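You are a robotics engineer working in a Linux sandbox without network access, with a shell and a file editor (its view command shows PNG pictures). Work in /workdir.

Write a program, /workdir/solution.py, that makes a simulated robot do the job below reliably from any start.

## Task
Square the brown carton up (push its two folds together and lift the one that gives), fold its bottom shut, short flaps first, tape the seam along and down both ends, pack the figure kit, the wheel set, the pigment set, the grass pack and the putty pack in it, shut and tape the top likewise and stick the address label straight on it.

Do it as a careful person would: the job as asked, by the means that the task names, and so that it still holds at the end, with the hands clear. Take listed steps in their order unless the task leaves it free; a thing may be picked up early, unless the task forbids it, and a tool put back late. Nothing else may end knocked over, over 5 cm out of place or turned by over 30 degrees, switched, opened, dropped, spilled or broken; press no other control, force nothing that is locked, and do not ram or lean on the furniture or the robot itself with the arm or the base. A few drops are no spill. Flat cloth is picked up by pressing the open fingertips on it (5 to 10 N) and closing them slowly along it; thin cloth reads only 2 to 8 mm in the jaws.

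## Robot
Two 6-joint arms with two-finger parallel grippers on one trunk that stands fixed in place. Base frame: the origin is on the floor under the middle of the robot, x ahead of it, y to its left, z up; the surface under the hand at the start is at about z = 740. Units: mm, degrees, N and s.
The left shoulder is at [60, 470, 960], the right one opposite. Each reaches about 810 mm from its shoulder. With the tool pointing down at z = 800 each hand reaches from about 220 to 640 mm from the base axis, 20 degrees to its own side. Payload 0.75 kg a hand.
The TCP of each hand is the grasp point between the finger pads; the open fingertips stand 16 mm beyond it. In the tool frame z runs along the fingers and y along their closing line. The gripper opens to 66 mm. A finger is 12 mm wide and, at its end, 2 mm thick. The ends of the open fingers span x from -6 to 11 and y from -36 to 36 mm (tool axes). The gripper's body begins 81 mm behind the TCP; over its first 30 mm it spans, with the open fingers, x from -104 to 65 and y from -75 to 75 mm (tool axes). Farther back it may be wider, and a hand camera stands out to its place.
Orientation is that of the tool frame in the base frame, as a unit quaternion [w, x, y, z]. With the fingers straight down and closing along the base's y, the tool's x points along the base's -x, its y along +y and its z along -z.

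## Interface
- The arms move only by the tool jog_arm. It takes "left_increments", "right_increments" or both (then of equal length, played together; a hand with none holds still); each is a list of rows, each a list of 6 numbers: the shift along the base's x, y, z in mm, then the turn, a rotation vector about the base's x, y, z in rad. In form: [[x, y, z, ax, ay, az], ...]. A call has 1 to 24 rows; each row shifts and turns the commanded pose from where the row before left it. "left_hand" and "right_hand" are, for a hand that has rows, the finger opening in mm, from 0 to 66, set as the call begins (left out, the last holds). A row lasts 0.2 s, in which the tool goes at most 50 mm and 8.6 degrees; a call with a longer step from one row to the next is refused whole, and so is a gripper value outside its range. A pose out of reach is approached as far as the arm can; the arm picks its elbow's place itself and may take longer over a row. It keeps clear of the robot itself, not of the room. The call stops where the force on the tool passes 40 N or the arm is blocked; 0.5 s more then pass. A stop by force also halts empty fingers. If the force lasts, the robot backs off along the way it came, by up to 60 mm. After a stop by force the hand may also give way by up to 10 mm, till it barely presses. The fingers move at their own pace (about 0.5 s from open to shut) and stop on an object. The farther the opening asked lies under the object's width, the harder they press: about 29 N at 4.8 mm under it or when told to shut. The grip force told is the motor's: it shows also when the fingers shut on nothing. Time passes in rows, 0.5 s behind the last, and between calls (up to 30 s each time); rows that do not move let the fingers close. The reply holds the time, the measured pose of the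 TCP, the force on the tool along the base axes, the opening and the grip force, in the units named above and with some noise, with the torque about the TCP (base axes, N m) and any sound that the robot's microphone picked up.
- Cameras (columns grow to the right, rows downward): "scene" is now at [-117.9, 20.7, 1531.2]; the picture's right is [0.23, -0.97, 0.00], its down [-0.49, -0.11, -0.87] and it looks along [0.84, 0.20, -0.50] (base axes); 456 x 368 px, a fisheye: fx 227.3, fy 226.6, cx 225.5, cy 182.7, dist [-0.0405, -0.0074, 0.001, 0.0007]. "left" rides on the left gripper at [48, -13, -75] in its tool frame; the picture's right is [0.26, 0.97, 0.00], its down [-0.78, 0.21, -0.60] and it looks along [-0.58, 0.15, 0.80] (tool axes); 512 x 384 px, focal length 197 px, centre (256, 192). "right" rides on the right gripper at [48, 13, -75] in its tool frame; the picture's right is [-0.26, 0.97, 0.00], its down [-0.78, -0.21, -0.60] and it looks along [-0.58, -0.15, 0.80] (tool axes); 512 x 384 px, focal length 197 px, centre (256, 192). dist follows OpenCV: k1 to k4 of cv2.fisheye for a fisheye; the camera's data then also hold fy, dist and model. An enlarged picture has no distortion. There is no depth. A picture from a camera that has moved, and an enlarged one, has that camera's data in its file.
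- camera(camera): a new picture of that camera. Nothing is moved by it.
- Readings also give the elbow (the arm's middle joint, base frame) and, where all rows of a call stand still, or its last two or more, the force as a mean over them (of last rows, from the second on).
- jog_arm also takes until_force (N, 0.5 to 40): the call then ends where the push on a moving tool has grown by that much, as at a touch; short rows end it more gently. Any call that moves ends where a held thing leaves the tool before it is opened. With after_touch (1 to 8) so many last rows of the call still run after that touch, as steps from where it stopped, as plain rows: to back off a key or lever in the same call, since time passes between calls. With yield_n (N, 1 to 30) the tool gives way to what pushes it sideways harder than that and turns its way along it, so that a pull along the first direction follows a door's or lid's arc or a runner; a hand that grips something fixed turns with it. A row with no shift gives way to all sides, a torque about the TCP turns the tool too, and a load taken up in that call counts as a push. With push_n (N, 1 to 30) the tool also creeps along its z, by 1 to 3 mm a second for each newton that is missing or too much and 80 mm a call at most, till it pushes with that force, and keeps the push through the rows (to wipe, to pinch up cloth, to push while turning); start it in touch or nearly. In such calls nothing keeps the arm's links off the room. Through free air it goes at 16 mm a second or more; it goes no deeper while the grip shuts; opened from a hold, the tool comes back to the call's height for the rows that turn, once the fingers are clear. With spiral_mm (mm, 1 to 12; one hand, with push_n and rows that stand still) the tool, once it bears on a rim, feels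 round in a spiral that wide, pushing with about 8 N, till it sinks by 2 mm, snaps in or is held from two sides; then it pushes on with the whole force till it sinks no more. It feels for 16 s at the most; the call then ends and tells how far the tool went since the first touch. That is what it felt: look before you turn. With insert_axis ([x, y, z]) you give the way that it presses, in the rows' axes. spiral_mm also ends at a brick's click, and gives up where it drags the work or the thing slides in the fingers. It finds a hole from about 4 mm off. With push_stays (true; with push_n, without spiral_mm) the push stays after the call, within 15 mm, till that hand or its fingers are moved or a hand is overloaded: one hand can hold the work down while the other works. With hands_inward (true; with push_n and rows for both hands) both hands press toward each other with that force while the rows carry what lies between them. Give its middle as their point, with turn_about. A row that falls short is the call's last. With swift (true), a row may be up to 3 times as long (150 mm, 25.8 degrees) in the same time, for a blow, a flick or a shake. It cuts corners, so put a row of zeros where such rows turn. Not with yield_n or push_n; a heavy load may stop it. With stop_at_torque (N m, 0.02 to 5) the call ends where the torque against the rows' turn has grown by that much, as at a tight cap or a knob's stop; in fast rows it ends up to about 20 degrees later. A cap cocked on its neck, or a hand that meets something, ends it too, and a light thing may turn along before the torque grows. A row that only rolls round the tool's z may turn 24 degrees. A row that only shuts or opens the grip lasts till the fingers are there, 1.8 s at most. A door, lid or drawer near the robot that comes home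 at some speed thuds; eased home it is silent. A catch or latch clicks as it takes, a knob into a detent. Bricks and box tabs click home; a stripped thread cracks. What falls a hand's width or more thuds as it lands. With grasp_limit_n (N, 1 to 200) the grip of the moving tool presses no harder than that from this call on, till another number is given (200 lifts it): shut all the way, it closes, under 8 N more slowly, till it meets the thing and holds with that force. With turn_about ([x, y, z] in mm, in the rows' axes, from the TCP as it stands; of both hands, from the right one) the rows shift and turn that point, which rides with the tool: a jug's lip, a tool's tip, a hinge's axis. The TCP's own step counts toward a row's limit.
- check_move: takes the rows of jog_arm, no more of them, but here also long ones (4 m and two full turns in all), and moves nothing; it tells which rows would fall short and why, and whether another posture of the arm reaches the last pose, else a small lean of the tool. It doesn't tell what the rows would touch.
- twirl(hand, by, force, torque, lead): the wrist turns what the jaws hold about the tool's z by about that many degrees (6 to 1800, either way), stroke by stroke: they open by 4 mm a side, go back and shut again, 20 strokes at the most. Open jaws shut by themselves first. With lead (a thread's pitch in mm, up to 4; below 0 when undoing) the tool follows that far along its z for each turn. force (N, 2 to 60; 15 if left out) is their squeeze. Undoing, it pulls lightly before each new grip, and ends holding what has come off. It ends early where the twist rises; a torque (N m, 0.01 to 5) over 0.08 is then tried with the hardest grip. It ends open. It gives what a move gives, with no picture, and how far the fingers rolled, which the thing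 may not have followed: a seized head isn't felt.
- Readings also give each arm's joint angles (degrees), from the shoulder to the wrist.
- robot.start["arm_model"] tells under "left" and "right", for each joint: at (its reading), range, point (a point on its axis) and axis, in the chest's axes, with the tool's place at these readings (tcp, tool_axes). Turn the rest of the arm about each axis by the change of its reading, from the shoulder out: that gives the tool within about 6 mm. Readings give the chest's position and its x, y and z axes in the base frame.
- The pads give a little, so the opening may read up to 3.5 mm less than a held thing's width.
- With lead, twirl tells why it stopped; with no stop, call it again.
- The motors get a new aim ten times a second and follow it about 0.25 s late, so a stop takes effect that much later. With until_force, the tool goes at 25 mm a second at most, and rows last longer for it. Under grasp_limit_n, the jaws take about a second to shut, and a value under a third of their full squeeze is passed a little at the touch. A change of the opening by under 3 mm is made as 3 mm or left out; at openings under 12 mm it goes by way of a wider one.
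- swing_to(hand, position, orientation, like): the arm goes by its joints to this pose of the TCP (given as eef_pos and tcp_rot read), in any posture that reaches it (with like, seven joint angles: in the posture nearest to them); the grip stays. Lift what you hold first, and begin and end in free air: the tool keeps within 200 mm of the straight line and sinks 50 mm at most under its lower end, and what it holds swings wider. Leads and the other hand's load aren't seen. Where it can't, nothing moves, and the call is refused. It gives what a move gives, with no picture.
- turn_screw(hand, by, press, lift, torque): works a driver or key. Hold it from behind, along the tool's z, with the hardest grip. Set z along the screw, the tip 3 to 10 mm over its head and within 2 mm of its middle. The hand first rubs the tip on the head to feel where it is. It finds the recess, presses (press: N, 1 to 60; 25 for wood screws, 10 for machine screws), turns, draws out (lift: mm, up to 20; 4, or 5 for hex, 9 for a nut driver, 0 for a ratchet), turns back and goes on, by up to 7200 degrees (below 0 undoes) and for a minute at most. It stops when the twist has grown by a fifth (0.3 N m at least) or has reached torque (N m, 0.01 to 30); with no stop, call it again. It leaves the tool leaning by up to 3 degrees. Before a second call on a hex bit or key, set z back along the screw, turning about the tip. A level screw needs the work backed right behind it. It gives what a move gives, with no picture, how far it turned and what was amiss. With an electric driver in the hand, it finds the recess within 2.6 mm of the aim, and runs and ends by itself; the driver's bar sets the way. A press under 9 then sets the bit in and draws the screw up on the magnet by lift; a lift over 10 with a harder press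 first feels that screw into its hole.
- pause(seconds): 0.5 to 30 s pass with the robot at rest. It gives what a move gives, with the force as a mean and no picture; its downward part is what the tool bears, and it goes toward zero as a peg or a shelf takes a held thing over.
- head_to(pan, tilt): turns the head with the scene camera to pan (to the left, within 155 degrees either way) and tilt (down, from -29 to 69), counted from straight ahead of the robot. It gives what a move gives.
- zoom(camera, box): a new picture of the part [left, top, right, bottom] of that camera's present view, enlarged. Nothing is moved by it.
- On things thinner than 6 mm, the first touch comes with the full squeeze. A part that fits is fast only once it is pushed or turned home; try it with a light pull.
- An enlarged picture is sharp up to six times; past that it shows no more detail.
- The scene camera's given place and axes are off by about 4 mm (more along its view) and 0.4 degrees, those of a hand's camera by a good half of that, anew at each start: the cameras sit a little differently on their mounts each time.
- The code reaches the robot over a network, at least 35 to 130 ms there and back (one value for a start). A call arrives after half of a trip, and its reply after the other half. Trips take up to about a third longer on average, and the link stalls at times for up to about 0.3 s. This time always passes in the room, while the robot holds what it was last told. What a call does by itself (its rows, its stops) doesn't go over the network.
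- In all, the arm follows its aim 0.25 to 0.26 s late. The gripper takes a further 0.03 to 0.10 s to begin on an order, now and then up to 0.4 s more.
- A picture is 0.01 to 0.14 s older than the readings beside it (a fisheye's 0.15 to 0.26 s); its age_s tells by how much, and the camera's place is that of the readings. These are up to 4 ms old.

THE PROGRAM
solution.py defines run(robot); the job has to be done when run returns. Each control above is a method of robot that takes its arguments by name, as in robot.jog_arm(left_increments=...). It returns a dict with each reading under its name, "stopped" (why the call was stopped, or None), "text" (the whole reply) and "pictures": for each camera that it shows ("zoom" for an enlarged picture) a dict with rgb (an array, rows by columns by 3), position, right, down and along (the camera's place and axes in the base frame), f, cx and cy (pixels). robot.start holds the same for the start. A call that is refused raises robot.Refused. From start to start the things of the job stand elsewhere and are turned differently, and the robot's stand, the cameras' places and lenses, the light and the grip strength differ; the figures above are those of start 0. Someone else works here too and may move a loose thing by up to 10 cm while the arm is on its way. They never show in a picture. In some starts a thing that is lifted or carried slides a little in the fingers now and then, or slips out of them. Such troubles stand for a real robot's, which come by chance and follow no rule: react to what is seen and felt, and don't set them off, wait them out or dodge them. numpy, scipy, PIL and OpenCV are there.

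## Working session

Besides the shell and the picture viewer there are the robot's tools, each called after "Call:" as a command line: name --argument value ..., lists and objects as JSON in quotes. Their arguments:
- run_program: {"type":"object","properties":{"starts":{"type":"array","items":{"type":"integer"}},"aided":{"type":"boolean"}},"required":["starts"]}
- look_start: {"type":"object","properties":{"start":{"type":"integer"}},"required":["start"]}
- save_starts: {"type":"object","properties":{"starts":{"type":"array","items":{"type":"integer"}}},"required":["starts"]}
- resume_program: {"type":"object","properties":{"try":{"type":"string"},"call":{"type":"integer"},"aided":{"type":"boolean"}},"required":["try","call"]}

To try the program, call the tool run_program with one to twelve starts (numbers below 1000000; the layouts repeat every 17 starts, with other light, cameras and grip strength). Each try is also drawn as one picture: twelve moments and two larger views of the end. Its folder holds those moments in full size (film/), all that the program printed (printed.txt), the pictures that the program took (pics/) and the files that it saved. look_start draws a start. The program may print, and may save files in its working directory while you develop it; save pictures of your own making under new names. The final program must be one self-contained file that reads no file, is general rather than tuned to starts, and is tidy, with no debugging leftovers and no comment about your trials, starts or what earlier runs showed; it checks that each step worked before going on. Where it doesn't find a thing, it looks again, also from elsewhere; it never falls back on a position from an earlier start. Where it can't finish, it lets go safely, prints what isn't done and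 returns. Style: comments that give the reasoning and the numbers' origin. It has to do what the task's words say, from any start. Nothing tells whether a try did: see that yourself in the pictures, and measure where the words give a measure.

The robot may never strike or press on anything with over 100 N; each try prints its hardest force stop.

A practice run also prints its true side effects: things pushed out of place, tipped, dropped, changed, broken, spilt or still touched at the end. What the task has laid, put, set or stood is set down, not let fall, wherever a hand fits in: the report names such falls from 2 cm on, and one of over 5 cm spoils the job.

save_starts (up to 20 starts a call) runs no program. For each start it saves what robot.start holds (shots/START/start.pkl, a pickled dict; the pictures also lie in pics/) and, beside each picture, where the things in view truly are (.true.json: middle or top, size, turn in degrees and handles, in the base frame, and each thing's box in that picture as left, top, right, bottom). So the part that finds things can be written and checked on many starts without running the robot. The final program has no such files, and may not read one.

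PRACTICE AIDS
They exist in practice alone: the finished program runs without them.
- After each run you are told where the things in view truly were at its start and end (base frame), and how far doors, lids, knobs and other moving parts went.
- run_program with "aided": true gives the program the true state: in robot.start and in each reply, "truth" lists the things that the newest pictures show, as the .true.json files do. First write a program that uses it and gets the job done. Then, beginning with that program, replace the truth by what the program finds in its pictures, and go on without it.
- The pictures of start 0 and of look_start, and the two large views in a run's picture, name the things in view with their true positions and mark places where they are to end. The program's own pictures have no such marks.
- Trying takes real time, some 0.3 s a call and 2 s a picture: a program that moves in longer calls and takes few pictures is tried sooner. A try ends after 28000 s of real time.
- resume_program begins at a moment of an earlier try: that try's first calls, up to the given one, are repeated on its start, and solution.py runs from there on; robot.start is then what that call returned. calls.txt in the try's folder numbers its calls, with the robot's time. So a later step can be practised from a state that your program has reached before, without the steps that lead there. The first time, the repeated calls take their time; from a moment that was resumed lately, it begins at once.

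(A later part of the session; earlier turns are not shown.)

Call:
run_program --starts '[1020,1021,1022,1023,1024,1025,1026,1031,1033,1032]'

```text
start 1020: the program ran to its end; ended at 1799 s after 828 calls; force stops 0; side effects: none; picture: runs/112_start1020/film.png
truly, at the start (base frame, mm): brown carton middle [365.0, -65.0, 742.0], turned -90.0 degrees; figure kit middle [318.0, 117.0, 753.0], turned 177.0 degrees; brown carton inside top [325.0, -65.0, 818.0], turned -90.0 degrees; wheel set middle [320.0, 228.0, 755.0], turned 90.0 degrees; pigment set middle [486.0, 243.0, 757.0], turned -48.0 degrees; grass pack middle [476.0, 85.0, 752.0], turned -24.0 degrees; putty pack middle [620.0, 138.0, 754.0], turned 61.0 degrees; address label middle [580.0, -10.0, 815.0], turned -90.0 degrees; brown carton front bottom flap middle [281.0, -65.0, 742.0], turned to 0.0 degrees (shut 90.0, open 0.0); brown carton back wall middle [365.0, -215.0, 751.0], turned to 178.0 degrees (shut 90.0, open 0.0); brown carton back bottom flap middle [281.0, -215.0, 751.0], turned to 0.0 degrees (shut 90.0, open 0.0); brown carton left wall middle [365.0, -30.0, 748.0], turned to 2.0 degrees (shut 90.0, open 0.0); brown carton left bottom flap middle [285.0, -30.0, 748.0], turned to 0.0 degrees (shut 90.0, open 0.0); brown carton front top flap middle [449.0, -65.0, 742.0], turned to 0.0 degrees (shut 90.0, open 0.0); brown carton back top flap middle [449.0, -215.0, 751.0], turned to 0.0 degrees (shut 90.0, open 0.0); brown carton left top flap middle [445.0, -30.0, 748.0], turned to 0.0 degrees (shut 90.0, open 0.0)
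truly, at the end (base frame, mm): brown carton middle [423.0, 204.0, 787.0], turned -91.0 degrees; figure kit middle [328.0, 286.0, 760.0], turned 1.0 degrees; brown carton inside top [346.0, 205.0, 748.0], turned -91.0 degrees; wheel set middle [322.0, 118.0, 762.0], turned -1.0 degrees; pigment set middle [323.0, 231.0, 763.0], turned 180.0 degrees; grass pack middle [325.0, 178.0, 758.0], turned 179.0 degrees; putty pack middle [323.0, 188.0, 783.0], turned -2.0 degrees; address label middle [313.0, 203.0, 835.0], turned -1.0 degrees; brown carton left top flap middle [348.0, 279.0, 829.0], turned to 89.9 degrees (shut 90.0, open 0.0); brown carton back top flap middle [308.0, 206.0, 833.0], turned to 90.2 degrees (shut 90.0, open 0.0); brown carton left wall middle [349.0, 317.0, 787.0], turned to 89.9 degrees (shut 90.0, open 0.0); brown carton front top flap middle [385.0, 205.0, 833.0], turned to 90.2 degrees (shut 90.0, open 0.0); brown carton back wall middle [269.0, 207.0, 787.0], turned to 90.1 degrees (shut 90.0, open 0.0); red tape gun middle [390.0, -437.0, 769.0], turned -9.0 degrees; brown carton right top flap middle [345.0, 132.0, 829.0], turned to 89.9 degrees (shut 90.0, open 0.0); brown carton left bottom flap middle [348.0, 279.0, 745.0], turned to 89.7 degrees (shut 90.0, open 0.0)
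truly, parts that move: brown carton front bottom flap turns from 90 (shut) to 0 (open) degrees: 0 at the start, 0 to 90.3 on the way, 90 at the end; brown carton back wall turns from 90 (shut) to 0 (open) degrees: 178 at the start, 47.6 to 178 on the way, 90.1 at the end; brown carton back bottom flap turns from 90 (shut) to 0 (open) degrees: 0 at the start, 0 to 90.3 on the way, 90 at the end; brown carton left wall turns from 90 (shut) to 0 (open) degrees: 2 at the start, 2 to 132.4 on the way, 89.9 at the end; brown carton left bottom flap turns from 90 (shut) to 0 (open) degrees: 0 at the start, 0 to 137.4 on the way, 89.7 at the end; brown carton front top flap turns from 90 (shut) to 0 (open) degrees: 0 at the start, -74.7 to 90.3 on the way, 90.2 at the end; brown carton back top flap turns from 90 (shut) to 0 (open) degrees: 0 at the start, -73.6 to 90.3 on the way, 90.2 at the end; brown carton left top flap turns from 90 (shut) to 0 (open) degrees: 0 at the start, 0 to 136.5 on the way, 89.9 at the end
The carton is packed, taped and labelled.

start 1021: the program ran to its end; ended at 1642 s after 748 calls; force stops 0; side effects: none; picture: runs/112_start1021/film.png
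truly, at the start (base frame, mm): figure kit middle [328.0, 159.0, 753.0], turned 107.0 degrees; brown carton inside top [258.0, -203.0, 819.0], turned -74.0 degrees; wheel set middle [406.0, 25.0, 755.0], turned -173.0 degrees; pigment set middle [435.0, 175.0, 757.0], turned 162.0 degrees; grass pack middle [490.0, 75.0, 752.0], turned -94.0 degrees; putty pack middle [569.0, 68.0, 754.0], turned 56.0 degrees; address label middle [582.0, -83.0, 815.0], turned -117.0 degrees; brown carton back top flap middle [418.0, -313.0, 751.0], turned to 0.0 degrees (shut 90.0, open 0.0); brown carton front top flap middle [376.0, -169.0, 742.0], turned to -0.0 degrees (shut 90.0, open 0.0); brown carton back wall middle [337.0, -336.0, 751.0], turned to 178.0 degrees (shut 90.0, open 0.0); brown carton left top flap middle [363.0, -136.0, 748.0], turned to 0.0 degrees (shut 90.0, open 0.0); brown carton left wall middle [286.0, -159.0, 748.0], turned to 2.0 degrees (shut 90.0, open 0.0); brown carton back bottom flap middle [257.0, -360.0, 751.0], turned to 0.0 degrees (shut 90.0, open 0.0); brown carton left bottom flap middle [209.0, -181.0, 748.0], turned to 0.0 degrees (shut 90.0, open 0.0); label feeder middle [605.0, -94.0, 777.0], turned -117.0 degrees; red tape gun middle [411.0, -526.0, 769.0], turned 1.0 degrees
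truly, at the end (base frame, mm): brown carton middle [419.0, 198.0, 787.0], turned -92.0 degrees; address label middle [310.0, 199.0, 835.0], turned -2.0 degrees; brown carton left top flap middle [344.0, 274.0, 829.0], turned to 90.0 degrees (shut 90.0, open 0.0); brown carton back top flap middle [303.0, 202.0, 833.0], turned to 90.3 degrees (shut 90.0, open 0.0); brown carton left wall middle [345.0, 312.0, 787.0], turned to 89.9 degrees (shut 90.0, open 0.0); brown carton front top flap middle [380.0, 199.0, 833.0], turned to 90.2 degrees (shut 90.0, open 0.0); brown carton back wall middle [265.0, 203.0, 787.0], turned to 90.1 degrees (shut 90.0, open 0.0); brown carton right top flap middle [340.0, 127.0, 829.0], turned to 90.0 degrees (shut 90.0, open 0.0); red tape gun middle [412.0, -530.0, 769.0], turned 3.0 degrees; brown carton back bottom flap middle [303.0, 202.0, 742.0], turned to 90.0 degrees (shut 90.0, open 0.0)
truly, parts that move: brown carton back top flap turns from 90 (shut) to 0 (open) degrees: 0 at the start, -76.5 to 90.3 on the way, 90.3 at the end; brown carton front top flap turns from 90 (shut) to 0 (open) degrees: -0 at the start, -77.5 to 90.3 on the way, 90.2 at the end; brown carton back wall turns from 90 (shut) to 0 (open) degrees: 178 at the start, 47.5 to 178 on the way, 90.1 at the end; brown carton left top flap turns from 90 (shut) to 0 (open) degrees: 0 at the start, 0 to 136.6 on the way, 90 at the end; brown carton left wall turns from 90 (shut) to 0 (open) degrees: 2 at the start, 2 to 132.5 on the way, 89.9 at the end; brown carton back bottom flap turns from 90 (shut) to 0 (open) degrees: 0 at the start, 0 to 90.3 on the way, 90 at the end; brown carton left bottom flap turns from 90 (shut) to 0 (open) degrees: 0 at the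 start, 0 to 137.2 on the way, 89.7 at the end; brown carton front bottom flap turns from 90 (shut) to 0 (open) degrees: -0 at the start, -0 to 90.3 on the way, 90 at the end
The carton is packed, taped and labelled.

start 1022: the program ran to its end; ended at 1779 s after 776 calls; force stops 0; side effects: none; picture: runs/112_start1022/film.png
truly, at the start (base frame, mm): figure kit middle [249.0, 29.0, 753.0], turned -97.0 degrees; brown carton inside top [379.0, -119.0, 818.0], turned -89.0 degrees; wheel set middle [261.0, 178.0, 755.0], turned 179.0 degrees; pigment set middle [478.0, 79.0, 757.0], turned -35.0 degrees; grass pack middle [377.0, 105.0, 752.0], turned -131.0 degrees; putty pack middle [573.0, 128.0, 754.0], turned -58.0 degrees; address label middle [575.0, -57.0, 815.0], turned -94.0 degrees; brown carton back wall middle [420.0, -268.0, 751.0], turned to 178.0 degrees (shut 90.0, open 0.0); brown carton back bottom flap middle [336.0, -269.0, 751.0], turned to 0.0 degrees (shut 90.0, open 0.0); brown carton back top flap middle [504.0, -267.0, 751.0], turned to 0.0 degrees (shut 90.0, open 0.0); brown carton front bottom flap middle [335.0, -119.0, 742.0], turned to 0.0 degrees (shut 90.0, open 0.0); brown carton left wall middle [418.0, -83.0, 748.0], turned to 2.0 degrees (shut 90.0, open 0.0); brown carton front top flap middle [502.0, -117.0, 742.0], turned to 0.0 degrees (shut 90.0, open 0.0); brown carton left bottom flap middle [338.0, -84.0, 748.0], turned to 0.0 degrees (shut 90.0, open 0.0); red tape gun middle [417.0, -465.0, 769.0], turned -8.0 degrees; brown carton left top flap middle [498.0, -82.0, 748.0], turned to 0.0 degrees (shut 90.0, open 0.0)
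truly, at the end (base frame, mm): brown carton middle [421.0, 206.0, 787.0], turned -91.0 degrees; figure kit middle [327.0, 285.0, 760.0], turned 177.0 degrees; brown carton inside top [344.0, 206.0, 748.0], turned -91.0 degrees; wheel set middle [324.0, 119.0, 762.0], turned 179.0 degrees; pigment set middle [325.0, 233.0, 763.0], turned -177.0 degrees; grass pack middle [327.0, 178.0, 758.0], turned 179.0 degrees; putty pack middle [324.0, 193.0, 782.0], turned 180.0 degrees; address label middle [312.0, 205.0, 835.0], turned 0.0 degrees; brown carton left top flap middle [344.0, 280.0, 829.0], turned to 89.9 degrees (shut 90.0, open 0.0); brown carton back top flap middle [305.0, 207.0, 833.0], turned to 90.2 degrees (shut 90.0, open 0.0); brown carton left wall middle [345.0, 318.0, 787.0], turned to 90.0 degrees (shut 90.0, open 0.0); brown carton front top flap middle [383.0, 206.0, 833.0], turned to 90.2 degrees (shut 90.0, open 0.0); brown carton back wall middle [267.0, 207.0, 787.0], turned to 90.0 degrees (shut 90.0, open 0.0); brown carton right top flap middle [343.0, 133.0, 829.0], turned to 89.9 degrees (shut 90.0, open 0.0); red tape gun middle [413.0, -467.0, 769.0], turned -7.0 degrees; brown carton left bottom flap middle [344.0, 280.0, 745.0], turned to 89.7 degrees (shut 90.0, open 0.0)
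truly, parts that move: brown carton back wall turns from 90 (shut) to 0 (open) degrees: 178 at the start, 47.4 to 178 on the way, 90 at the end; brown carton back bottom flap turns from 90 (shut) to 0 (open) degrees: 0 at the start, 0 to 90.3 on the way, 90 at the end; brown carton back top flap turns from 90 (shut) to 0 (open) degrees: 0 at the start, -73.1 to 90.3 on the way, 90.2 at the end; brown carton front bottom flap turns from 90 (shut) to 0 (open) degrees: 0 at the start, 0 to 90.3 on the way, 90 at the end; brown carton left wall turns from 90 (shut) to 0 (open) degrees: 2 at the start, 2 to 132.6 on the way, 90 at the end; brown carton front top flap turns from 90 (shut) to 0 (open) degrees: 0 at the start, -73.5 to 90.3 on the way, 90.2 at the end; brown carton left bottom flap turns from 90 (shut) to 0 (open) degrees: 0 at the start, 0 to 137.1 on the way, 89.7 at the end; brown carton left top flap turns from 90 (shut) to 0 (open) degrees: 0 at the start, 0 to 136.5 on the way, 89.9 at the end
The carton is packed, taped and labelled.

start 1023: the program ran to its end; ended at 1708 s after 760 calls; force stops 0; side effects: none; picture: runs/112_start1023/film.png
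truly, at the start (base frame, mm): brown carton middle [318.0, -208.0, 742.0], turned -73.0 degrees; figure kit middle [243.0, -14.0, 753.0], turned -87.0 degrees; brown carton inside top [280.0, -219.0, 818.0], turned -73.0 degrees; wheel set middle [332.0, 34.0, 755.0], turned -87.0 degrees; pigment set middle [432.0, 53.0, 757.0], turned -138.0 degrees; grass pack middle [325.0, 122.0, 752.0], turned -43.0 degrees; putty pack middle [542.0, 16.0, 754.0], turned -139.0 degrees; address label middle [568.0, -120.0, 815.0], turned -108.0 degrees; brown carton back wall middle [361.0, -351.0, 751.0], turned to 178.0 degrees (shut 90.0, open 0.0); brown carton back bottom flap middle [280.0, -375.0, 751.0], turned to 0.0 degrees (shut 90.0, open 0.0); brown carton back top flap middle [441.0, -327.0, 751.0], turned to 0.0 degrees (shut 90.0, open 0.0); brown carton front bottom flap middle [237.0, -232.0, 742.0], turned to 0.0 degrees (shut 90.0, open 0.0); brown carton left top flap middle [384.0, -151.0, 748.0], turned to 0.0 degrees (shut 90.0, open 0.0); brown carton left wall middle [308.0, -174.0, 748.0], turned to 2.0 degrees (shut 90.0, open 0.0); brown carton front top flap middle [398.0, -184.0, 742.0], turned to 0.0 degrees (shut 90.0, open 0.0); red tape gun middle [347.0, -544.0, 769.0], turned -10.0 degrees
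truly, at the end (base frame, mm): brown carton middle [426.0, 203.0, 787.0], turned -91.0 degrees; figure kit middle [333.0, 289.0, 760.0], turned 180.0 degrees; brown carton inside top [350.0, 205.0, 748.0], turned -91.0 degrees; wheel set middle [329.0, 117.0, 762.0], turned 179.0 degrees; pigment set middle [330.0, 231.0, 763.0], turned 179.0 degrees; grass pack middle [328.0, 177.0, 758.0], turned 179.0 degrees; putty pack middle [332.0, 194.0, 782.0], turned 0.0 degrees; address label middle [313.0, 204.0, 835.0], turned -1.0 degrees; brown carton left top flap middle [351.0, 278.0, 829.0], turned to 89.9 degrees (shut 90.0, open 0.0); brown carton back top flap middle [311.0, 205.0, 833.0], turned to 90.2 degrees (shut 90.0, open 0.0); brown carton left wall middle [351.0, 316.0, 787.0], turned to 89.9 degrees (shut 90.0, open 0.0); brown carton front top flap middle [388.0, 204.0, 833.0], turned to 90.2 degrees (shut 90.0, open 0.0); brown carton back wall middle [273.0, 206.0, 787.0], turned to 90.1 degrees (shut 90.0, open 0.0); brown carton right top flap middle [348.0, 131.0, 829.0], turned to 89.9 degrees (shut 90.0, open 0.0); red tape gun middle [341.0, -543.0, 769.0], turned -10.0 degrees; brown carton back bottom flap middle [311.0, 205.0, 742.0], turned to 90.0 degrees (shut 90.0, open 0.0)
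truly, parts that move: brown carton back wall turns from 90 (shut) to 0 (open) degrees: 178 at the start, 46.5 to 178 on the way, 90.1 at the end; brown carton back bottom flap turns from 90 (shut) to 0 (open) degrees: 0 at the start, 0 to 90.3 on the way, 90 at the end; brown carton back top flap turns from 90 (shut) to 0 (open) degrees: 0 at the start, -69.9 to 90.3 on the way, 90.2 at the end; brown carton front bottom flap turns from 90 (shut) to 0 (open) degrees: 0 at the start, 0 to 90.3 on the way, 90 at the end; brown carton left top flap turns from 90 (shut) to 0 (open) degrees: 0 at the start, 0 to 136.4 on the way, 89.9 at the end; brown carton left wall turns from 90 (shut) to 0 (open) degrees: 2 at the start, 2 to 133.5 on the way, 89.9 at the end; brown carton front top flap turns from 90 (shut) to 0 (open) degrees: 0 at the start, -72.9 to 90.3 on the way, 90.2 at the end; brown carton left bottom flap turns from 90 (shut) to 0 (open) degrees: 0 at the start, 0 to 136.8 on the way, 89.7 at the end
The carton is packed, taped and labelled.

start 1024: the program ran to its end; ended at 1829 s after 837 calls; force stops 0; side effects: none; picture: runs/112_start1024/film.png
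truly, at the start (base frame, mm): figure kit middle [270.0, 82.0, 753.0], turned -90.0 degrees; brown carton inside top [325.0, -115.0, 818.0], turned -90.0 degrees; wheel set middle [349.0, 150.0, 755.0], turned -156.0 degrees; pigment set middle [540.0, -181.0, 757.0], turned 63.0 degrees; grass pack middle [538.0, 175.0, 752.0], turned -6.0 degrees; putty pack middle [584.0, 51.0, 754.0], turned 12.0 degrees; address label middle [580.0, -60.0, 815.0], turned -90.0 degrees; brown carton left bottom flap middle [285.0, -80.0, 748.0], turned to 0.0 degrees (shut 90.0, open 0.0); brown carton front bottom flap middle [281.0, -115.0, 742.0], turned to 0.0 degrees (shut 90.0, open 0.0); brown carton left wall middle [365.0, -80.0, 748.0], turned to 2.0 degrees (shut 90.0, open 0.0); brown carton back bottom flap middle [281.0, -265.0, 751.0], turned to 0.0 degrees (shut 90.0, open 0.0); brown carton back wall middle [365.0, -265.0, 751.0], turned to 178.0 degrees (shut 90.0, open 0.0); brown carton left top flap middle [445.0, -80.0, 748.0], turned to 0.0 degrees (shut 90.0, open 0.0); brown carton front top flap middle [449.0, -115.0, 742.0], turned to 0.0 degrees (shut 90.0, open 0.0); brown carton back top flap middle [449.0, -265.0, 751.0], turned to 0.0 degrees (shut 90.0, open 0.0); label feeder middle [606.0, -60.0, 777.0], turned -90.0 degrees
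truly, at the end (base frame, mm): brown carton middle [420.0, 207.0, 787.0], turned -91.0 degrees; figure kit middle [325.0, 287.0, 760.0], turned 178.0 degrees; brown carton inside top [344.0, 208.0, 748.0], turned -91.0 degrees; wheel set middle [321.0, 121.0, 762.0], turned -1.0 degrees; grass pack middle [324.0, 181.0, 758.0], turned 179.0 degrees; putty pack middle [323.0, 196.0, 782.0], turned 179.0 degrees; address label middle [310.0, 207.0, 835.0], turned -1.0 degrees; brown carton left top flap middle [345.0, 282.0, 829.0], turned to 89.9 degrees (shut 90.0, open 0.0); brown carton back top flap middle [305.0, 209.0, 833.0], turned to 90.2 degrees (shut 90.0, open 0.0); brown carton left wall middle [345.0, 320.0, 787.0], turned to 89.9 degrees (shut 90.0, open 0.0); brown carton front top flap middle [382.0, 208.0, 833.0], turned to 90.2 degrees (shut 90.0, open 0.0); brown carton back wall middle [267.0, 209.0, 787.0], turned to 90.1 degrees (shut 90.0, open 0.0); brown carton right top flap middle [342.0, 135.0, 829.0], turned to 89.9 degrees (shut 90.0, open 0.0); red tape gun middle [390.0, -484.0, 769.0], turned -9.0 degrees; brown carton left bottom flap middle [345.0, 282.0, 745.0], turned to 89.7 degrees (shut 90.0, open 0.0); brown carton back bottom flap middle [305.0, 209.0, 742.0], turned to 90.0 degrees (shut 90.0, open 0.0)
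truly, parts that move: brown carton left bottom flap turns from 90 (shut) to 0 (open) degrees: 0 at the start, 0 to 137.5 on the way, 89.7 at the end; brown carton front bottom flap turns from 90 (shut) to 0 (open) degrees: 0 at the start, 0 to 90.3 on the way, 90 at the end; brown carton left wall turns from 90 (shut) to 0 (open) degrees: 2 at the start, 2 to 133.1 on the way, 89.9 at the end; brown carton back bottom flap turns from 90 (shut) to 0 (open) degrees: 0 at the start, 0 to 90.3 on the way, 90 at the end; brown carton back wall turns from 90 (shut) to 0 (open) degrees: 178 at the start, 46.9 to 178 on the way, 90.1 at the end; brown carton left top flap turns from 90 (shut) to 0 (open) degrees: 0 at the start, 0 to 136.5 on the way, 89.9 at the end; brown carton front top flap turns from 90 (shut) to 0 (open) degrees: 0 at the start, -74.4 to 90.3 on the way, 90.2 at the end; brown carton back top flap turns from 90 (shut) to 0 (open) degrees: 0 at the start, -73.3 to 90.3 on the way, 90.2 at the end
The carton is packed, taped and labelled.

start 1025: the program ran to its end; ended at 1735 s after 779 calls; force stops 0; side effects: none; picture: runs/112_start1025/film.png
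truly, at the start (base frame, mm): figure kit middle [243.0, 82.0, 753.0], turned -88.0 degrees; brown carton inside top [384.0, -158.0, 818.0], turned -96.0 degrees; wheel set middle [349.0, 39.0, 755.0], turned 19.0 degrees; pigment set middle [449.0, 112.0, 757.0], turned -2.0 degrees; grass pack middle [279.0, 173.0, 752.0], turned 157.0 degrees; putty pack middle [630.0, 172.0, 754.0], turned 123.0 degrees; address label middle [595.0, 38.0, 815.0], turned -86.0 degrees; brown carton left bottom flap middle [347.0, -119.0, 748.0], turned to 0.0 degrees (shut 90.0, open 0.0); brown carton front bottom flap middle [340.0, -153.0, 742.0], turned to 0.0 degrees (shut 90.0, open 0.0); brown carton left wall middle [427.0, -127.0, 748.0], turned to 2.0 degrees (shut 90.0, open 0.0); brown carton back bottom flap middle [325.0, -302.0, 751.0], turned to 0.0 degrees (shut 90.0, open 0.0); brown carton back wall middle [408.0, -311.0, 751.0], turned to 178.0 degrees (shut 90.0, open 0.0); brown carton left top flap middle [506.0, -135.0, 748.0], turned to 0.0 degrees (shut 90.0, open 0.0); brown carton front top flap middle [506.0, -170.0, 742.0], turned to 0.0 degrees (shut 90.0, open 0.0); brown carton back top flap middle [491.0, -319.0, 751.0], turned to 0.0 degrees (shut 90.0, open 0.0); red tape gun middle [404.0, -499.0, 769.0], turned 7.0 degrees
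truly, at the end (base frame, mm): brown carton middle [428.0, 202.0, 787.0], turned -91.0 degrees; address label middle [317.0, 202.0, 835.0], turned -1.0 degrees; brown carton left top flap middle [353.0, 277.0, 829.0], turned to 90.0 degrees (shut 90.0, open 0.0); brown carton back top flap middle [312.0, 205.0, 833.0], turned to 90.3 degrees (shut 90.0, open 0.0); brown carton left wall middle [354.0, 316.0, 787.0], turned to 89.9 degrees (shut 90.0, open 0.0); brown carton front top flap middle [390.0, 203.0, 833.0], turned to 90.2 degrees (shut 90.0, open 0.0); brown carton back wall middle [274.0, 206.0, 787.0], turned to 90.1 degrees (shut 90.0, open 0.0); brown carton right top flap middle [349.0, 130.0, 829.0], turned to 90.0 degrees (shut 90.0, open 0.0); red tape gun middle [403.0, -503.0, 769.0], turned 9.0 degrees; brown carton back bottom flap middle [312.0, 205.0, 742.0], turned to 90.0 degrees (shut 90.0, open 0.0)
truly, parts that move: brown carton left bottom flap turns from 90 (shut) to 0 (open) degrees: 0 at the start, 0 to 137.8 on the way, 89.7 at the end; brown carton front bottom flap turns from 90 (shut) to 0 (open) degrees: 0 at the start, 0 to 90.3 on the way, 90 at the end; brown carton left wall turns from 90 (shut) to 0 (open) degrees: 2 at the start, 2 to 132.1 on the way, 89.9 at the end; brown carton back bottom flap turns from 90 (shut) to 0 (open) degrees: 0 at the start, 0 to 90.3 on the way, 90 at the end; brown carton back wall turns from 90 (shut) to 0 (open) degrees: 178 at the start, 47.9 to 178 on the way, 90.1 at the end; brown carton left top flap turns from 90 (shut) to 0 (open) degrees: 0 at the start, 0 to 136.6 on the way, 90 at the end; brown carton front top flap turns from 90 (shut) to 0 (open) degrees: 0 at the start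, -78.1 to 90.3 on the way, 90.2 at the end; brown carton back top flap turns from 90 (shut) to 0 (open) degrees: 0 at the start, -75.2 to 90.3 on the way, 90.3 at the end
The carton is packed, taped and labelled.

start 1026: the program ran to its end; ended at 1816 s after 799 calls; force stops 0; side effects: none; picture: runs/112_start1026/film.png
truly, at the start (base frame, mm): brown carton middle [323.0, -80.0, 742.0], turned -66.0 degrees; figure kit middle [265.0, 110.0, 753.0], turned -90.0 degrees; brown carton inside top [287.0, -96.0, 818.0], turned -66.0 degrees; wheel set middle [634.0, 166.0, 755.0], turned 7.0 degrees; pigment set middle [586.0, -171.0, 757.0], turned 34.0 degrees; grass pack middle [352.0, 132.0, 752.0], turned -102.0 degrees; putty pack middle [541.0, 185.0, 754.0], turned 39.0 degrees; address label middle [559.0, -47.0, 815.0], turned -91.0 degrees; brown carton back wall middle [385.0, -216.0, 751.0], turned to 178.0 degrees (shut 90.0, open 0.0); brown carton back bottom flap middle [308.0, -251.0, 751.0], turned to 0.0 degrees (shut 90.0, open 0.0); brown carton back top flap middle [461.0, -182.0, 751.0], turned to 0.0 degrees (shut 90.0, open 0.0); brown carton left top flap middle [381.0, -15.0, 748.0], turned to 0.0 degrees (shut 90.0, open 0.0); brown carton left wall middle [309.0, -48.0, 748.0], turned to 2.0 degrees (shut 90.0, open 0.0); brown carton front top flap middle [399.0, -45.0, 742.0], turned to 0.0 degrees (shut 90.0, open 0.0); brown carton left bottom flap middle [236.0, -81.0, 748.0], turned to 0.0 degrees (shut 90.0, open 0.0); label feeder middle [585.0, -48.0, 777.0], turned -91.0 degrees
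truly, at the end (base frame, mm): brown carton middle [419.0, 205.0, 787.0], turned -91.0 degrees; figure kit middle [328.0, 289.0, 760.0], turned -179.0 degrees; brown carton inside top [342.0, 206.0, 748.0], turned -91.0 degrees; wheel set middle [321.0, 118.0, 762.0], turned 179.0 degrees; grass pack middle [320.0, 175.0, 758.0], turned 179.0 degrees; putty pack middle [322.0, 195.0, 782.0], turned -179.0 degrees; address label middle [315.0, 205.0, 835.0], turned 0.0 degrees; brown carton left top flap middle [343.0, 279.0, 829.0], turned to 90.0 degrees (shut 90.0, open 0.0); brown carton back top flap middle [304.0, 206.0, 833.0], turned to 90.3 degrees (shut 90.0, open 0.0); brown carton left wall middle [343.0, 318.0, 787.0], turned to 90.1 degrees (shut 90.0, open 0.0); brown carton front top flap middle [381.0, 205.0, 833.0], turned to 90.2 degrees (shut 90.0, open 0.0); brown carton back wall middle [265.0, 207.0, 787.0], turned to 89.9 degrees (shut 90.0, open 0.0); brown carton right top flap middle [342.0, 132.0, 829.0], turned to 90.0 degrees (shut 90.0, open 0.0); red tape gun middle [425.0, -482.0, 769.0], turned -3.0 degrees; brown carton back bottom flap middle [304.0, 206.0, 742.0], turned to 90.0 degrees (shut 90.0, open 0.0)
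truly, parts that move: brown carton back wall turns from 90 (shut) to 0 (open) degrees: 178 at the start, 46.8 to 178 on the way, 89.9 at the end; brown carton back bottom flap turns from 90 (shut) to 0 (open) degrees: 0 at the start, 0 to 90.3 on the way, 90 at the end; brown carton back top flap turns from 90 (shut) to 0 (open) degrees: 0 at the start, -80.7 to 90.3 on the way, 90.3 at the end; brown carton left top flap turns from 90 (shut) to 0 (open) degrees: 0 at the start, 0 to 136.6 on the way, 90 at the end; brown carton left wall turns from 90 (shut) to 0 (open) degrees: 2 at the start, 2 to 133.2 on the way, 90.1 at the end; brown carton front top flap turns from 90 (shut) to 0 (open) degrees: 0 at the start, -76.2 to 90.3 on the way, 90.2 at the end; brown carton left bottom flap turns from 90 (shut) to 0 (open) degrees: 0 at the start, 0 to 137.5 on the way, 89.7 at the end; brown carton front bottom flap turns from 90 (shut) to 0 (open) degrees: 0 at the start, 0 to 90.3 on the way, 90 at the end
The carton is packed, taped and labelled.

start 1031: the program ran to its end; ended at 1683 s after 766 calls; force stops 0; side effects: none; picture: runs/112_start1031/film.png
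truly, at the start (base frame, mm): figure kit middle [330.0, 89.0, 753.0], turned 138.0 degrees; brown carton inside top [366.0, -113.0, 818.0], turned -102.0 degrees; wheel set middle [257.0, 185.0, 755.0], turned 4.0 degrees; pigment set middle [410.0, 255.0, 757.0], turned -94.0 degrees; grass pack middle [429.0, 128.0, 752.0], turned -166.0 degrees; putty pack middle [634.0, 90.0, 754.0], turned -168.0 degrees; address label middle [579.0, -36.0, 815.0], turned -99.0 degrees; brown carton back wall middle [373.0, -267.0, 751.0], turned to 178.0 degrees (shut 90.0, open 0.0); brown carton back bottom flap middle [291.0, -250.0, 751.0], turned to 0.0 degrees (shut 90.0, open 0.0); brown carton left wall middle [412.0, -87.0, 748.0], turned to 2.0 degrees (shut 90.0, open 0.0); brown carton front bottom flap middle [323.0, -103.0, 742.0], turned to 0.0 degrees (shut 90.0, open 0.0); brown carton back top flap middle [455.0, -285.0, 751.0], turned to 0.0 degrees (shut 90.0, open 0.0); brown carton left bottom flap middle [334.0, -70.0, 748.0], turned to 0.0 degrees (shut 90.0, open 0.0); brown carton front top flap middle [487.0, -138.0, 742.0], turned to 0.0 degrees (shut 90.0, open 0.0); brown carton left top flap middle [490.0, -103.0, 748.0], turned to 0.0 degrees (shut 90.0, open 0.0); label feeder middle [605.0, -40.0, 777.0], turned -99.0 degrees
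truly, at the end (base frame, mm): brown carton middle [417.0, 208.0, 787.0], turned -90.0 degrees; figure kit middle [319.0, 290.0, 760.0], turned -1.0 degrees; brown carton inside top [340.0, 208.0, 748.0], turned -90.0 degrees; wheel set middle [321.0, 121.0, 762.0], turned -2.0 degrees; pigment set middle [321.0, 236.0, 763.0], turned 180.0 degrees; grass pack middle [322.0, 181.0, 758.0], turned -1.0 degrees; putty pack middle [322.0, 195.0, 782.0], turned 0.0 degrees; address label middle [310.0, 207.0, 835.0], turned 0.0 degrees; brown carton left top flap middle [341.0, 282.0, 829.0], turned to 90.0 degrees (shut 90.0, open 0.0); brown carton back top flap middle [302.0, 208.0, 833.0], turned to 90.3 degrees (shut 90.0, open 0.0); brown carton left wall middle [341.0, 320.0, 787.0], turned to 89.6 degrees (shut 90.0, open 0.0); brown carton front top flap middle [379.0, 208.0, 833.0], turned to 90.2 degrees (shut 90.0, open 0.0); brown carton back wall middle [263.0, 208.0, 787.0], turned to 90.4 degrees (shut 90.0, open 0.0); red tape gun middle [377.0, -470.0, 769.0], turned -13.0 degrees; brown carton right top flap middle [339.0, 134.0, 829.0], turned to 90.0 degrees (shut 90.0, open 0.0); brown carton left bottom flap middle [341.0, 282.0, 745.0], turned to 89.7 degrees (shut 90.0, open 0.0)
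truly, parts that move: brown carton back wall turns from 90 (shut) to 0 (open) degrees: 178 at the start, 47.1 to 178 on the way, 90.4 at the end; brown carton back bottom flap turns from 90 (shut) to 0 (open) degrees: 0 at the start, 0 to 90.3 on the way, 90 at the end; brown carton left wall turns from 90 (shut) to 0 (open) degrees: 2 at the start, 2 to 132.9 on the way, 89.6 at the end; brown carton front bottom flap turns from 90 (shut) to 0 (open) degrees: 0 at the start, 0 to 90.3 on the way, 90 at the end; brown carton back top flap turns from 90 (shut) to 0 (open) degrees: 0 at the start, -79.7 to 90.3 on the way, 90.3 at the end; brown carton left bottom flap turns from 90 (shut) to 0 (open) degrees: 0 at the start, 0 to 137.2 on the way, 89.7 at the end; brown carton front top flap turns from 90 (shut) to 0 (open) degrees: 0 at the start, -75.6 to 90.3 on the way, 90.2 at the end; brown carton left top flap turns from 90 (shut) to 0 (open) degrees: 0 at the start, 0 to 136.7 on the way, 90 at the end
The carton is packed, taped and labelled.

start 1033: the program ran to its end; ended at 1725 s after 763 calls; force stops 0; side effects: none; picture: runs/112_start1033/film.png
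truly, at the start (base frame, mm): figure kit middle [279.0, 139.0, 753.0], turned -36.0 degrees; brown carton inside top [350.0, -148.0, 818.0], turned -118.0 degrees; wheel set middle [421.0, 245.0, 755.0], turned -142.0 degrees; pigment set middle [341.0, 44.0, 757.0], turned 156.0 degrees; grass pack middle [458.0, 70.0, 752.0], turned -113.0 degrees; putty pack middle [617.0, 85.0, 754.0], turned -105.0 degrees; address label middle [581.0, -35.0, 815.0], turned -88.0 degrees; brown carton back top flap middle [389.0, -338.0, 751.0], turned to 0.0 degrees (shut 90.0, open 0.0); brown carton front top flap middle [459.0, -206.0, 742.0], turned to 0.0 degrees (shut 90.0, open 0.0); brown carton back wall middle [315.0, -299.0, 751.0], turned to 178.0 degrees (shut 90.0, open 0.0); brown carton left top flap middle [472.0, -173.0, 748.0], turned to 0.0 degrees (shut 90.0, open 0.0); red tape gun middle [395.0, -468.0, 769.0], turned -3.0 degrees; brown carton left wall middle [402.0, -136.0, 748.0], turned to 2.0 degrees (shut 90.0, open 0.0); carton leaflet middle [691.0, -348.0, 873.0], turned -82.0 degrees; brown carton back bottom flap middle [241.0, -259.0, 751.0], turned to 0.0 degrees (shut 90.0, open 0.0); brown carton front bottom flap middle [311.0, -127.0, 742.0], turned to 0.0 degrees (shut 90.0, open 0.0)
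truly, at the end (base frame, mm): brown carton middle [423.0, 209.0, 787.0], turned -91.0 degrees; figure kit middle [328.0, 294.0, 760.0], turned 180.0 degrees; brown carton inside top [346.0, 210.0, 748.0], turned -91.0 degrees; wheel set middle [323.0, 122.0, 762.0], turned 0.0 degrees; pigment set middle [325.0, 234.0, 763.0], turned 0.0 degrees; grass pack middle [323.0, 182.0, 758.0], turned 180.0 degrees; putty pack middle [326.0, 195.0, 783.0], turned 180.0 degrees; address label middle [315.0, 209.0, 835.0], turned -1.0 degrees; brown carton left top flap middle [347.0, 283.0, 829.0], turned to 89.9 degrees (shut 90.0, open 0.0); brown carton back top flap middle [307.0, 210.0, 833.0], turned to 90.2 degrees (shut 90.0, open 0.0); brown carton left wall middle [347.0, 322.0, 787.0], turned to 89.9 degrees (shut 90.0, open 0.0); brown carton front top flap middle [384.0, 210.0, 833.0], turned to 90.2 degrees (shut 90.0, open 0.0); brown carton back wall middle [269.0, 210.0, 787.0], turned to 90.1 degrees (shut 90.0, open 0.0); brown carton right top flap middle [345.0, 136.0, 829.0], turned to 89.9 degrees (shut 90.0, open 0.0); red tape gun middle [396.0, -471.0, 769.0], turned -2.0 degrees; brown carton left bottom flap middle [347.0, 283.0, 745.0], turned to 89.7 degrees (shut 90.0, open 0.0)
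truly, parts that move: brown carton back top flap turns from 90 (shut) to 0 (open) degrees: 0 at the start, -73.8 to 90.3 on the way, 90.2 at the end; brown carton front top flap turns from 90 (shut) to 0 (open) degrees: 0 at the start, -75.3 to 90.3 on the way, 90.2 at the end; brown carton back wall turns from 90 (shut) to 0 (open) degrees: 178 at the start, 46.6 to 178 on the way, 90.1 at the end; brown carton left top flap turns from 90 (shut) to 0 (open) degrees: 0 at the start, 0 to 136.5 on the way, 89.9 at the end; brown carton left wall turns from 90 (shut) to 0 (open) degrees: 2 at the start, 2 to 133.4 on the way, 89.9 at the end; brown carton back bottom flap turns from 90 (shut) to 0 (open) degrees: 0 at the start, 0 to 90.3 on the way, 90 at the end; brown carton front bottom flap turns from 90 (shut) to 0 (open) degrees: 0 at the start, 0 to 90.3 on the way, 90 at the end; brown carton left bottom flap turns from 90 (shut) to 0 (open) degrees: 0 at the start, 0 to 137.4 on the way, 89.7 at the end
The carton is packed, taped and labelled.

start 1032: the program ran to its end; ended at 1762 s after 780 calls; force stops 0; side effects: none; picture: runs/112_start1032/film.png
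truly, at the start (base frame, mm): brown carton middle [313.0, -110.0, 742.0], turned -93.0 degrees; figure kit middle [271.0, 135.0, 753.0], turned -77.0 degrees; brown carton inside top [274.0, -108.0, 818.0], turned -93.0 degrees; wheel set middle [362.0, 69.0, 755.0], turned -110.0 degrees; pigment set middle [367.0, 155.0, 757.0], turned 10.0 degrees; grass pack middle [450.0, 55.0, 752.0], turned -116.0 degrees; putty pack middle [640.0, 121.0, 754.0], turned -11.0 degrees; address label middle [630.0, -46.0, 815.0], turned -81.0 degrees; brown carton left wall middle [315.0, -75.0, 748.0], turned to 2.0 degrees (shut 90.0, open 0.0); brown carton back wall middle [306.0, -260.0, 751.0], turned to 178.0 degrees (shut 90.0, open 0.0); brown carton left top flap middle [395.0, -79.0, 748.0], turned to 0.0 degrees (shut 90.0, open 0.0); brown carton left bottom flap middle [235.0, -71.0, 748.0], turned to 0.0 degrees (shut 90.0, open 0.0); brown carton front top flap middle [397.0, -114.0, 742.0], turned to 0.0 degrees (shut 90.0, open 0.0); brown carton front bottom flap middle [230.0, -106.0, 742.0], turned to 0.0 degrees (shut 90.0, open 0.0); brown carton back top flap middle [390.0, -264.0, 751.0], turned to 0.0 degrees (shut 90.0, open 0.0); brown carton back bottom flap middle [222.0, -256.0, 751.0], turned to 0.0 degrees (shut 90.0, open 0.0)
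truly, at the end (base frame, mm): brown carton middle [420.0, 203.0, 787.0], turned -91.0 degrees; figure kit middle [327.0, 283.0, 760.0], turned -1.0 degrees; brown carton inside top [343.0, 204.0, 748.0], turned -91.0 degrees; wheel set middle [320.0, 116.0, 762.0], turned 179.0 degrees; pigment set middle [326.0, 231.0, 763.0], turned -178.0 degrees; grass pack middle [323.0, 176.0, 758.0], turned 179.0 degrees; putty pack middle [321.0, 192.0, 782.0], turned 179.0 degrees; address label middle [312.0, 203.0, 835.0], turned -1.0 degrees; brown carton left top flap middle [344.0, 278.0, 829.0], turned to 90.0 degrees (shut 90.0, open 0.0); brown carton back top flap middle [305.0, 205.0, 833.0], turned to 90.3 degrees (shut 90.0, open 0.0); brown carton left wall middle [345.0, 316.0, 787.0], turned to 90.1 degrees (shut 90.0, open 0.0); brown carton front top flap middle [382.0, 203.0, 833.0], turned to 90.2 degrees (shut 90.0, open 0.0); brown carton back wall middle [266.0, 205.0, 787.0], turned to 89.9 degrees (shut 90.0, open 0.0); brown carton right top flap middle [342.0, 130.0, 829.0], turned to 90.0 degrees (shut 90.0, open 0.0); brown carton left bottom flap middle [344.0, 278.0, 745.0], turned to 89.7 degrees (shut 90.0, open 0.0); red tape gun middle [426.0, -463.0, 769.0], turned 2.0 degrees
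truly, parts that move: brown carton left wall turns from 90 (shut) to 0 (open) degrees: 2 at the start, 2 to 132.9 on the way, 90.1 at the end; brown carton back wall turns from 90 (shut) to 0 (open) degrees: 178 at the start, 47.1 to 178 on the way, 89.9 at the end; brown carton left top flap turns from 90 (shut) to 0 (open) degrees: 0 at the start, 0 to 136.6 on the way, 90 at the end; brown carton left bottom flap turns from 90 (shut) to 0 (open) degrees: 0 at the start, 0 to 137.4 on the way, 89.7 at the end; brown carton front top flap turns from 90 (shut) to 0 (open) degrees: 0 at the start, -74.9 to 90.3 on the way, 90.2 at the end; brown carton front bottom flap turns from 90 (shut) to 0 (open) degrees: 0 at the start, 0 to 90.3 on the way, 90 at the end; brown carton back top flap turns from 90 (shut) to 0 (open) degrees: 0 at the start, -75.6 to 90.3 on the way, 90.3 at the end; brown carton back bottom flap turns from 90 (shut) to 0 (open) degrees: 0 at the start, 0 to 90.3 on the way, 90 at the end
The carton is packed, taped and labelled.
```

```bash
cd /workdir && cmp solution.py v/final3.py && python3 judge.py 112 1020 1021 1022 1023 1024 && cp v/a.png v/a1.png && python3 judge.py 112 1025 1026 1031 1032 1033 && cp v/a.png v/a2.png
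```

```text
112_start1020 hold+251 hold+30 hold+18 cam+62 cam+86 hold+166 hold+14 cam+62 cam+85 end+53 The carton is packed, taped and labelled.
112_start1021 hold+173 hold+30 hold+18 cam+62 cam+85 hold+166 hold+14 cam+62 cam+85 end+52 The carton is packed, taped and labelled.
112_start1022 hold+199 hold+30 hold+18 cam+62 cam+85 hold+166 hold+14 cam+62 cam+86 end+53 The carton is packed, taped and labelled.
112_start1023 hold+185 hold+30 hold+18 cam+62 cam+85 hold+166 hold+14 cam+62 cam+85 end+52 The carton is packed, taped and labelled.
112_start1024 hold+224 hold+30 hold+18 cam+62 cam+86 hold+185 hold+16 cam+76 cam+86 end+53 The carton is packed, taped and labelled.
112_start1025 hold+188 hold+30 hold+18 cam+62 cam+85 hold+166 hold+14 cam+76 cam+86 end+53 The carton is packed, taped and labelled.
112_start1026 hold+193 hold+30 hold+18 cam+75 cam+87 hold+166 hold+14 cam+76 cam+86 end+53 The carton is packed, taped and labelled.
112_start1031 hold+174 hold+30 hold+18 cam+62 cam+85 hold+166 hold+16 cam+76 cam+86 end+52 The carton is packed, taped and labelled.
112_start1032 hold+173 hold+30 hold+18 cam+75 cam+88 hold+166 hold+14 cam+76 cam+86 end+53 The carton is packed, taped and labelled.
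112_start1033 hold+186 hold+30 hold+18 cam+62 cam+85 hold+166 hold+14 cam+62 cam+86 end+53 The carton is packed, taped and labelled.
```

View /workdir/v/a1.png

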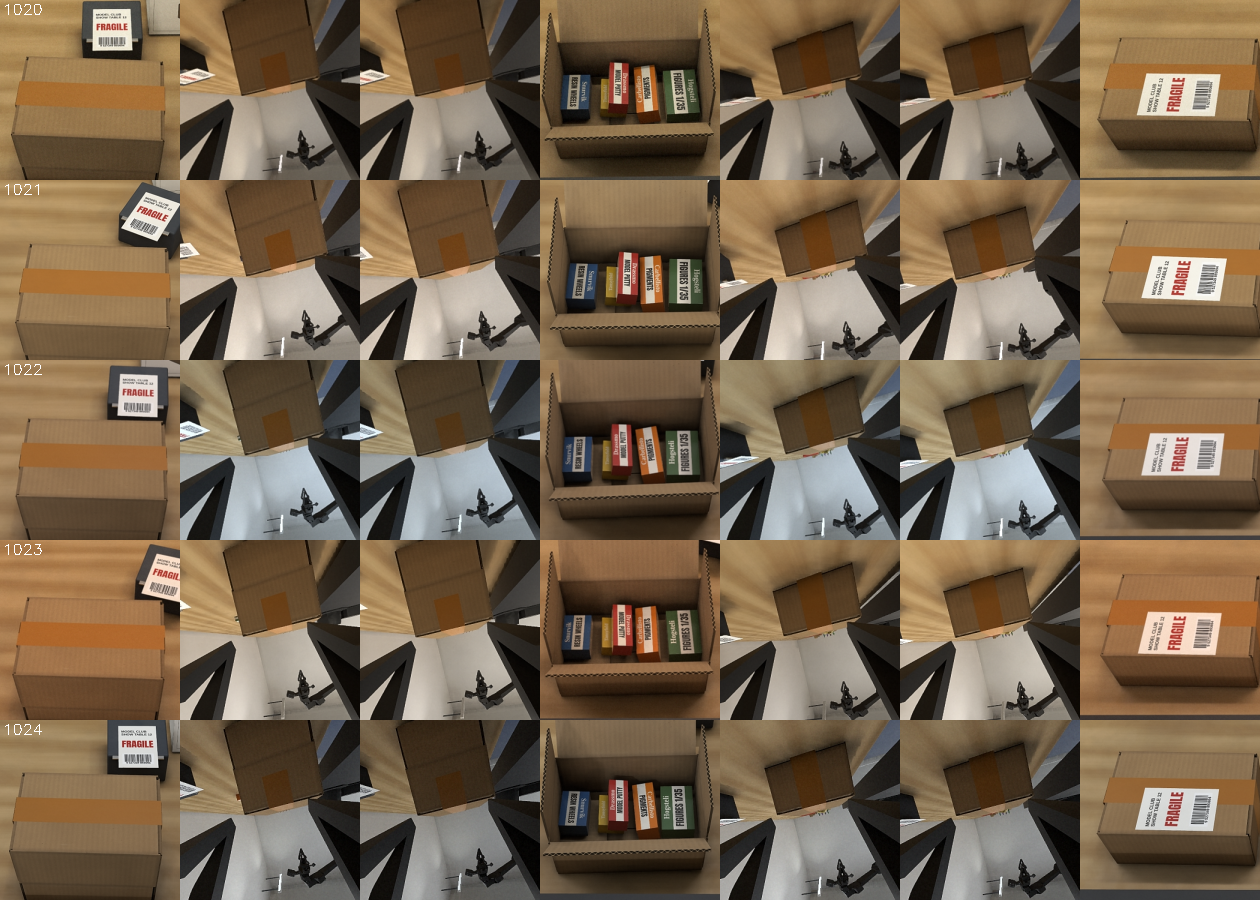

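View /workdir/v/a2.png

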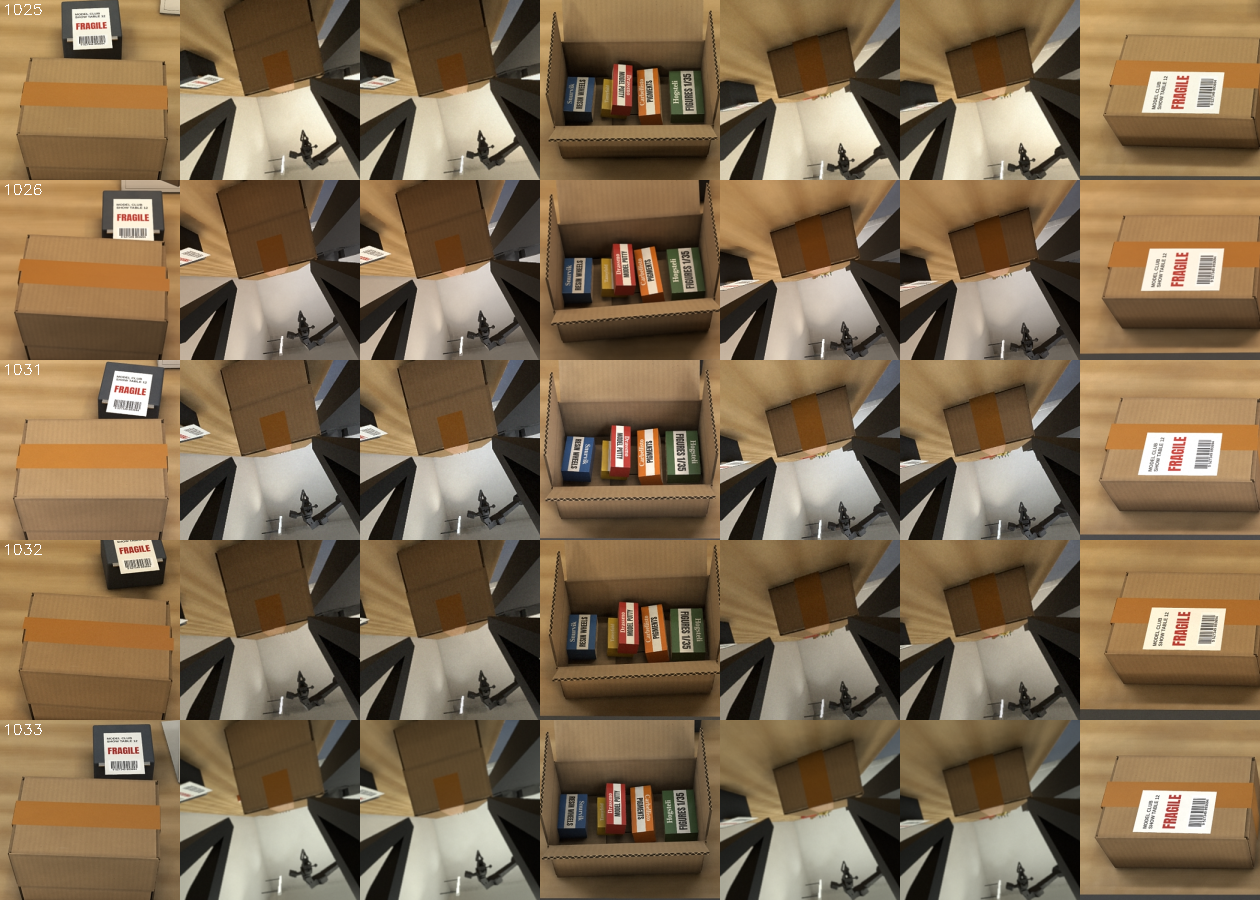

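```bash
cd /workdir && cmp solution.py v/final3.py && echo same && wc -l solution.py && python3 -m py_compile solution.py && echo compiles; grep -n "open(\|truth\|pickle\|np.load\|imread\|imwrite" solution.py | head; ls runs | grep '^112'; for s in 1020 1024 1021; do echo == $s; ls runs/112_start$s; cat runs/112_start$s/printed.txt | head -30; wc -l runs/112_start$s/calls.txt; done
```

```text
same
1925 solution.py
compiles
112_start1020
112_start1021
112_start1022
112_start1023
112_start1024
112_start1025
112_start1026
112_start1031
112_start1032
112_start1033
== 1020
calls.txt
film
film.png
pics
printed.txt
solution.py
The carton is packed, taped and labelled.
828 runs/112_start1020/calls.txt
== 1024
calls.txt
film
film.png
pics
printed.txt
solution.py
The carton is packed, taped and labelled.
837 runs/112_start1024/calls.txt
== 1021
calls.txt
film
film.png
pics
printed.txt
solution.py
The carton is packed, taped and labelled.
748 runs/112_start1021/calls.txt
```

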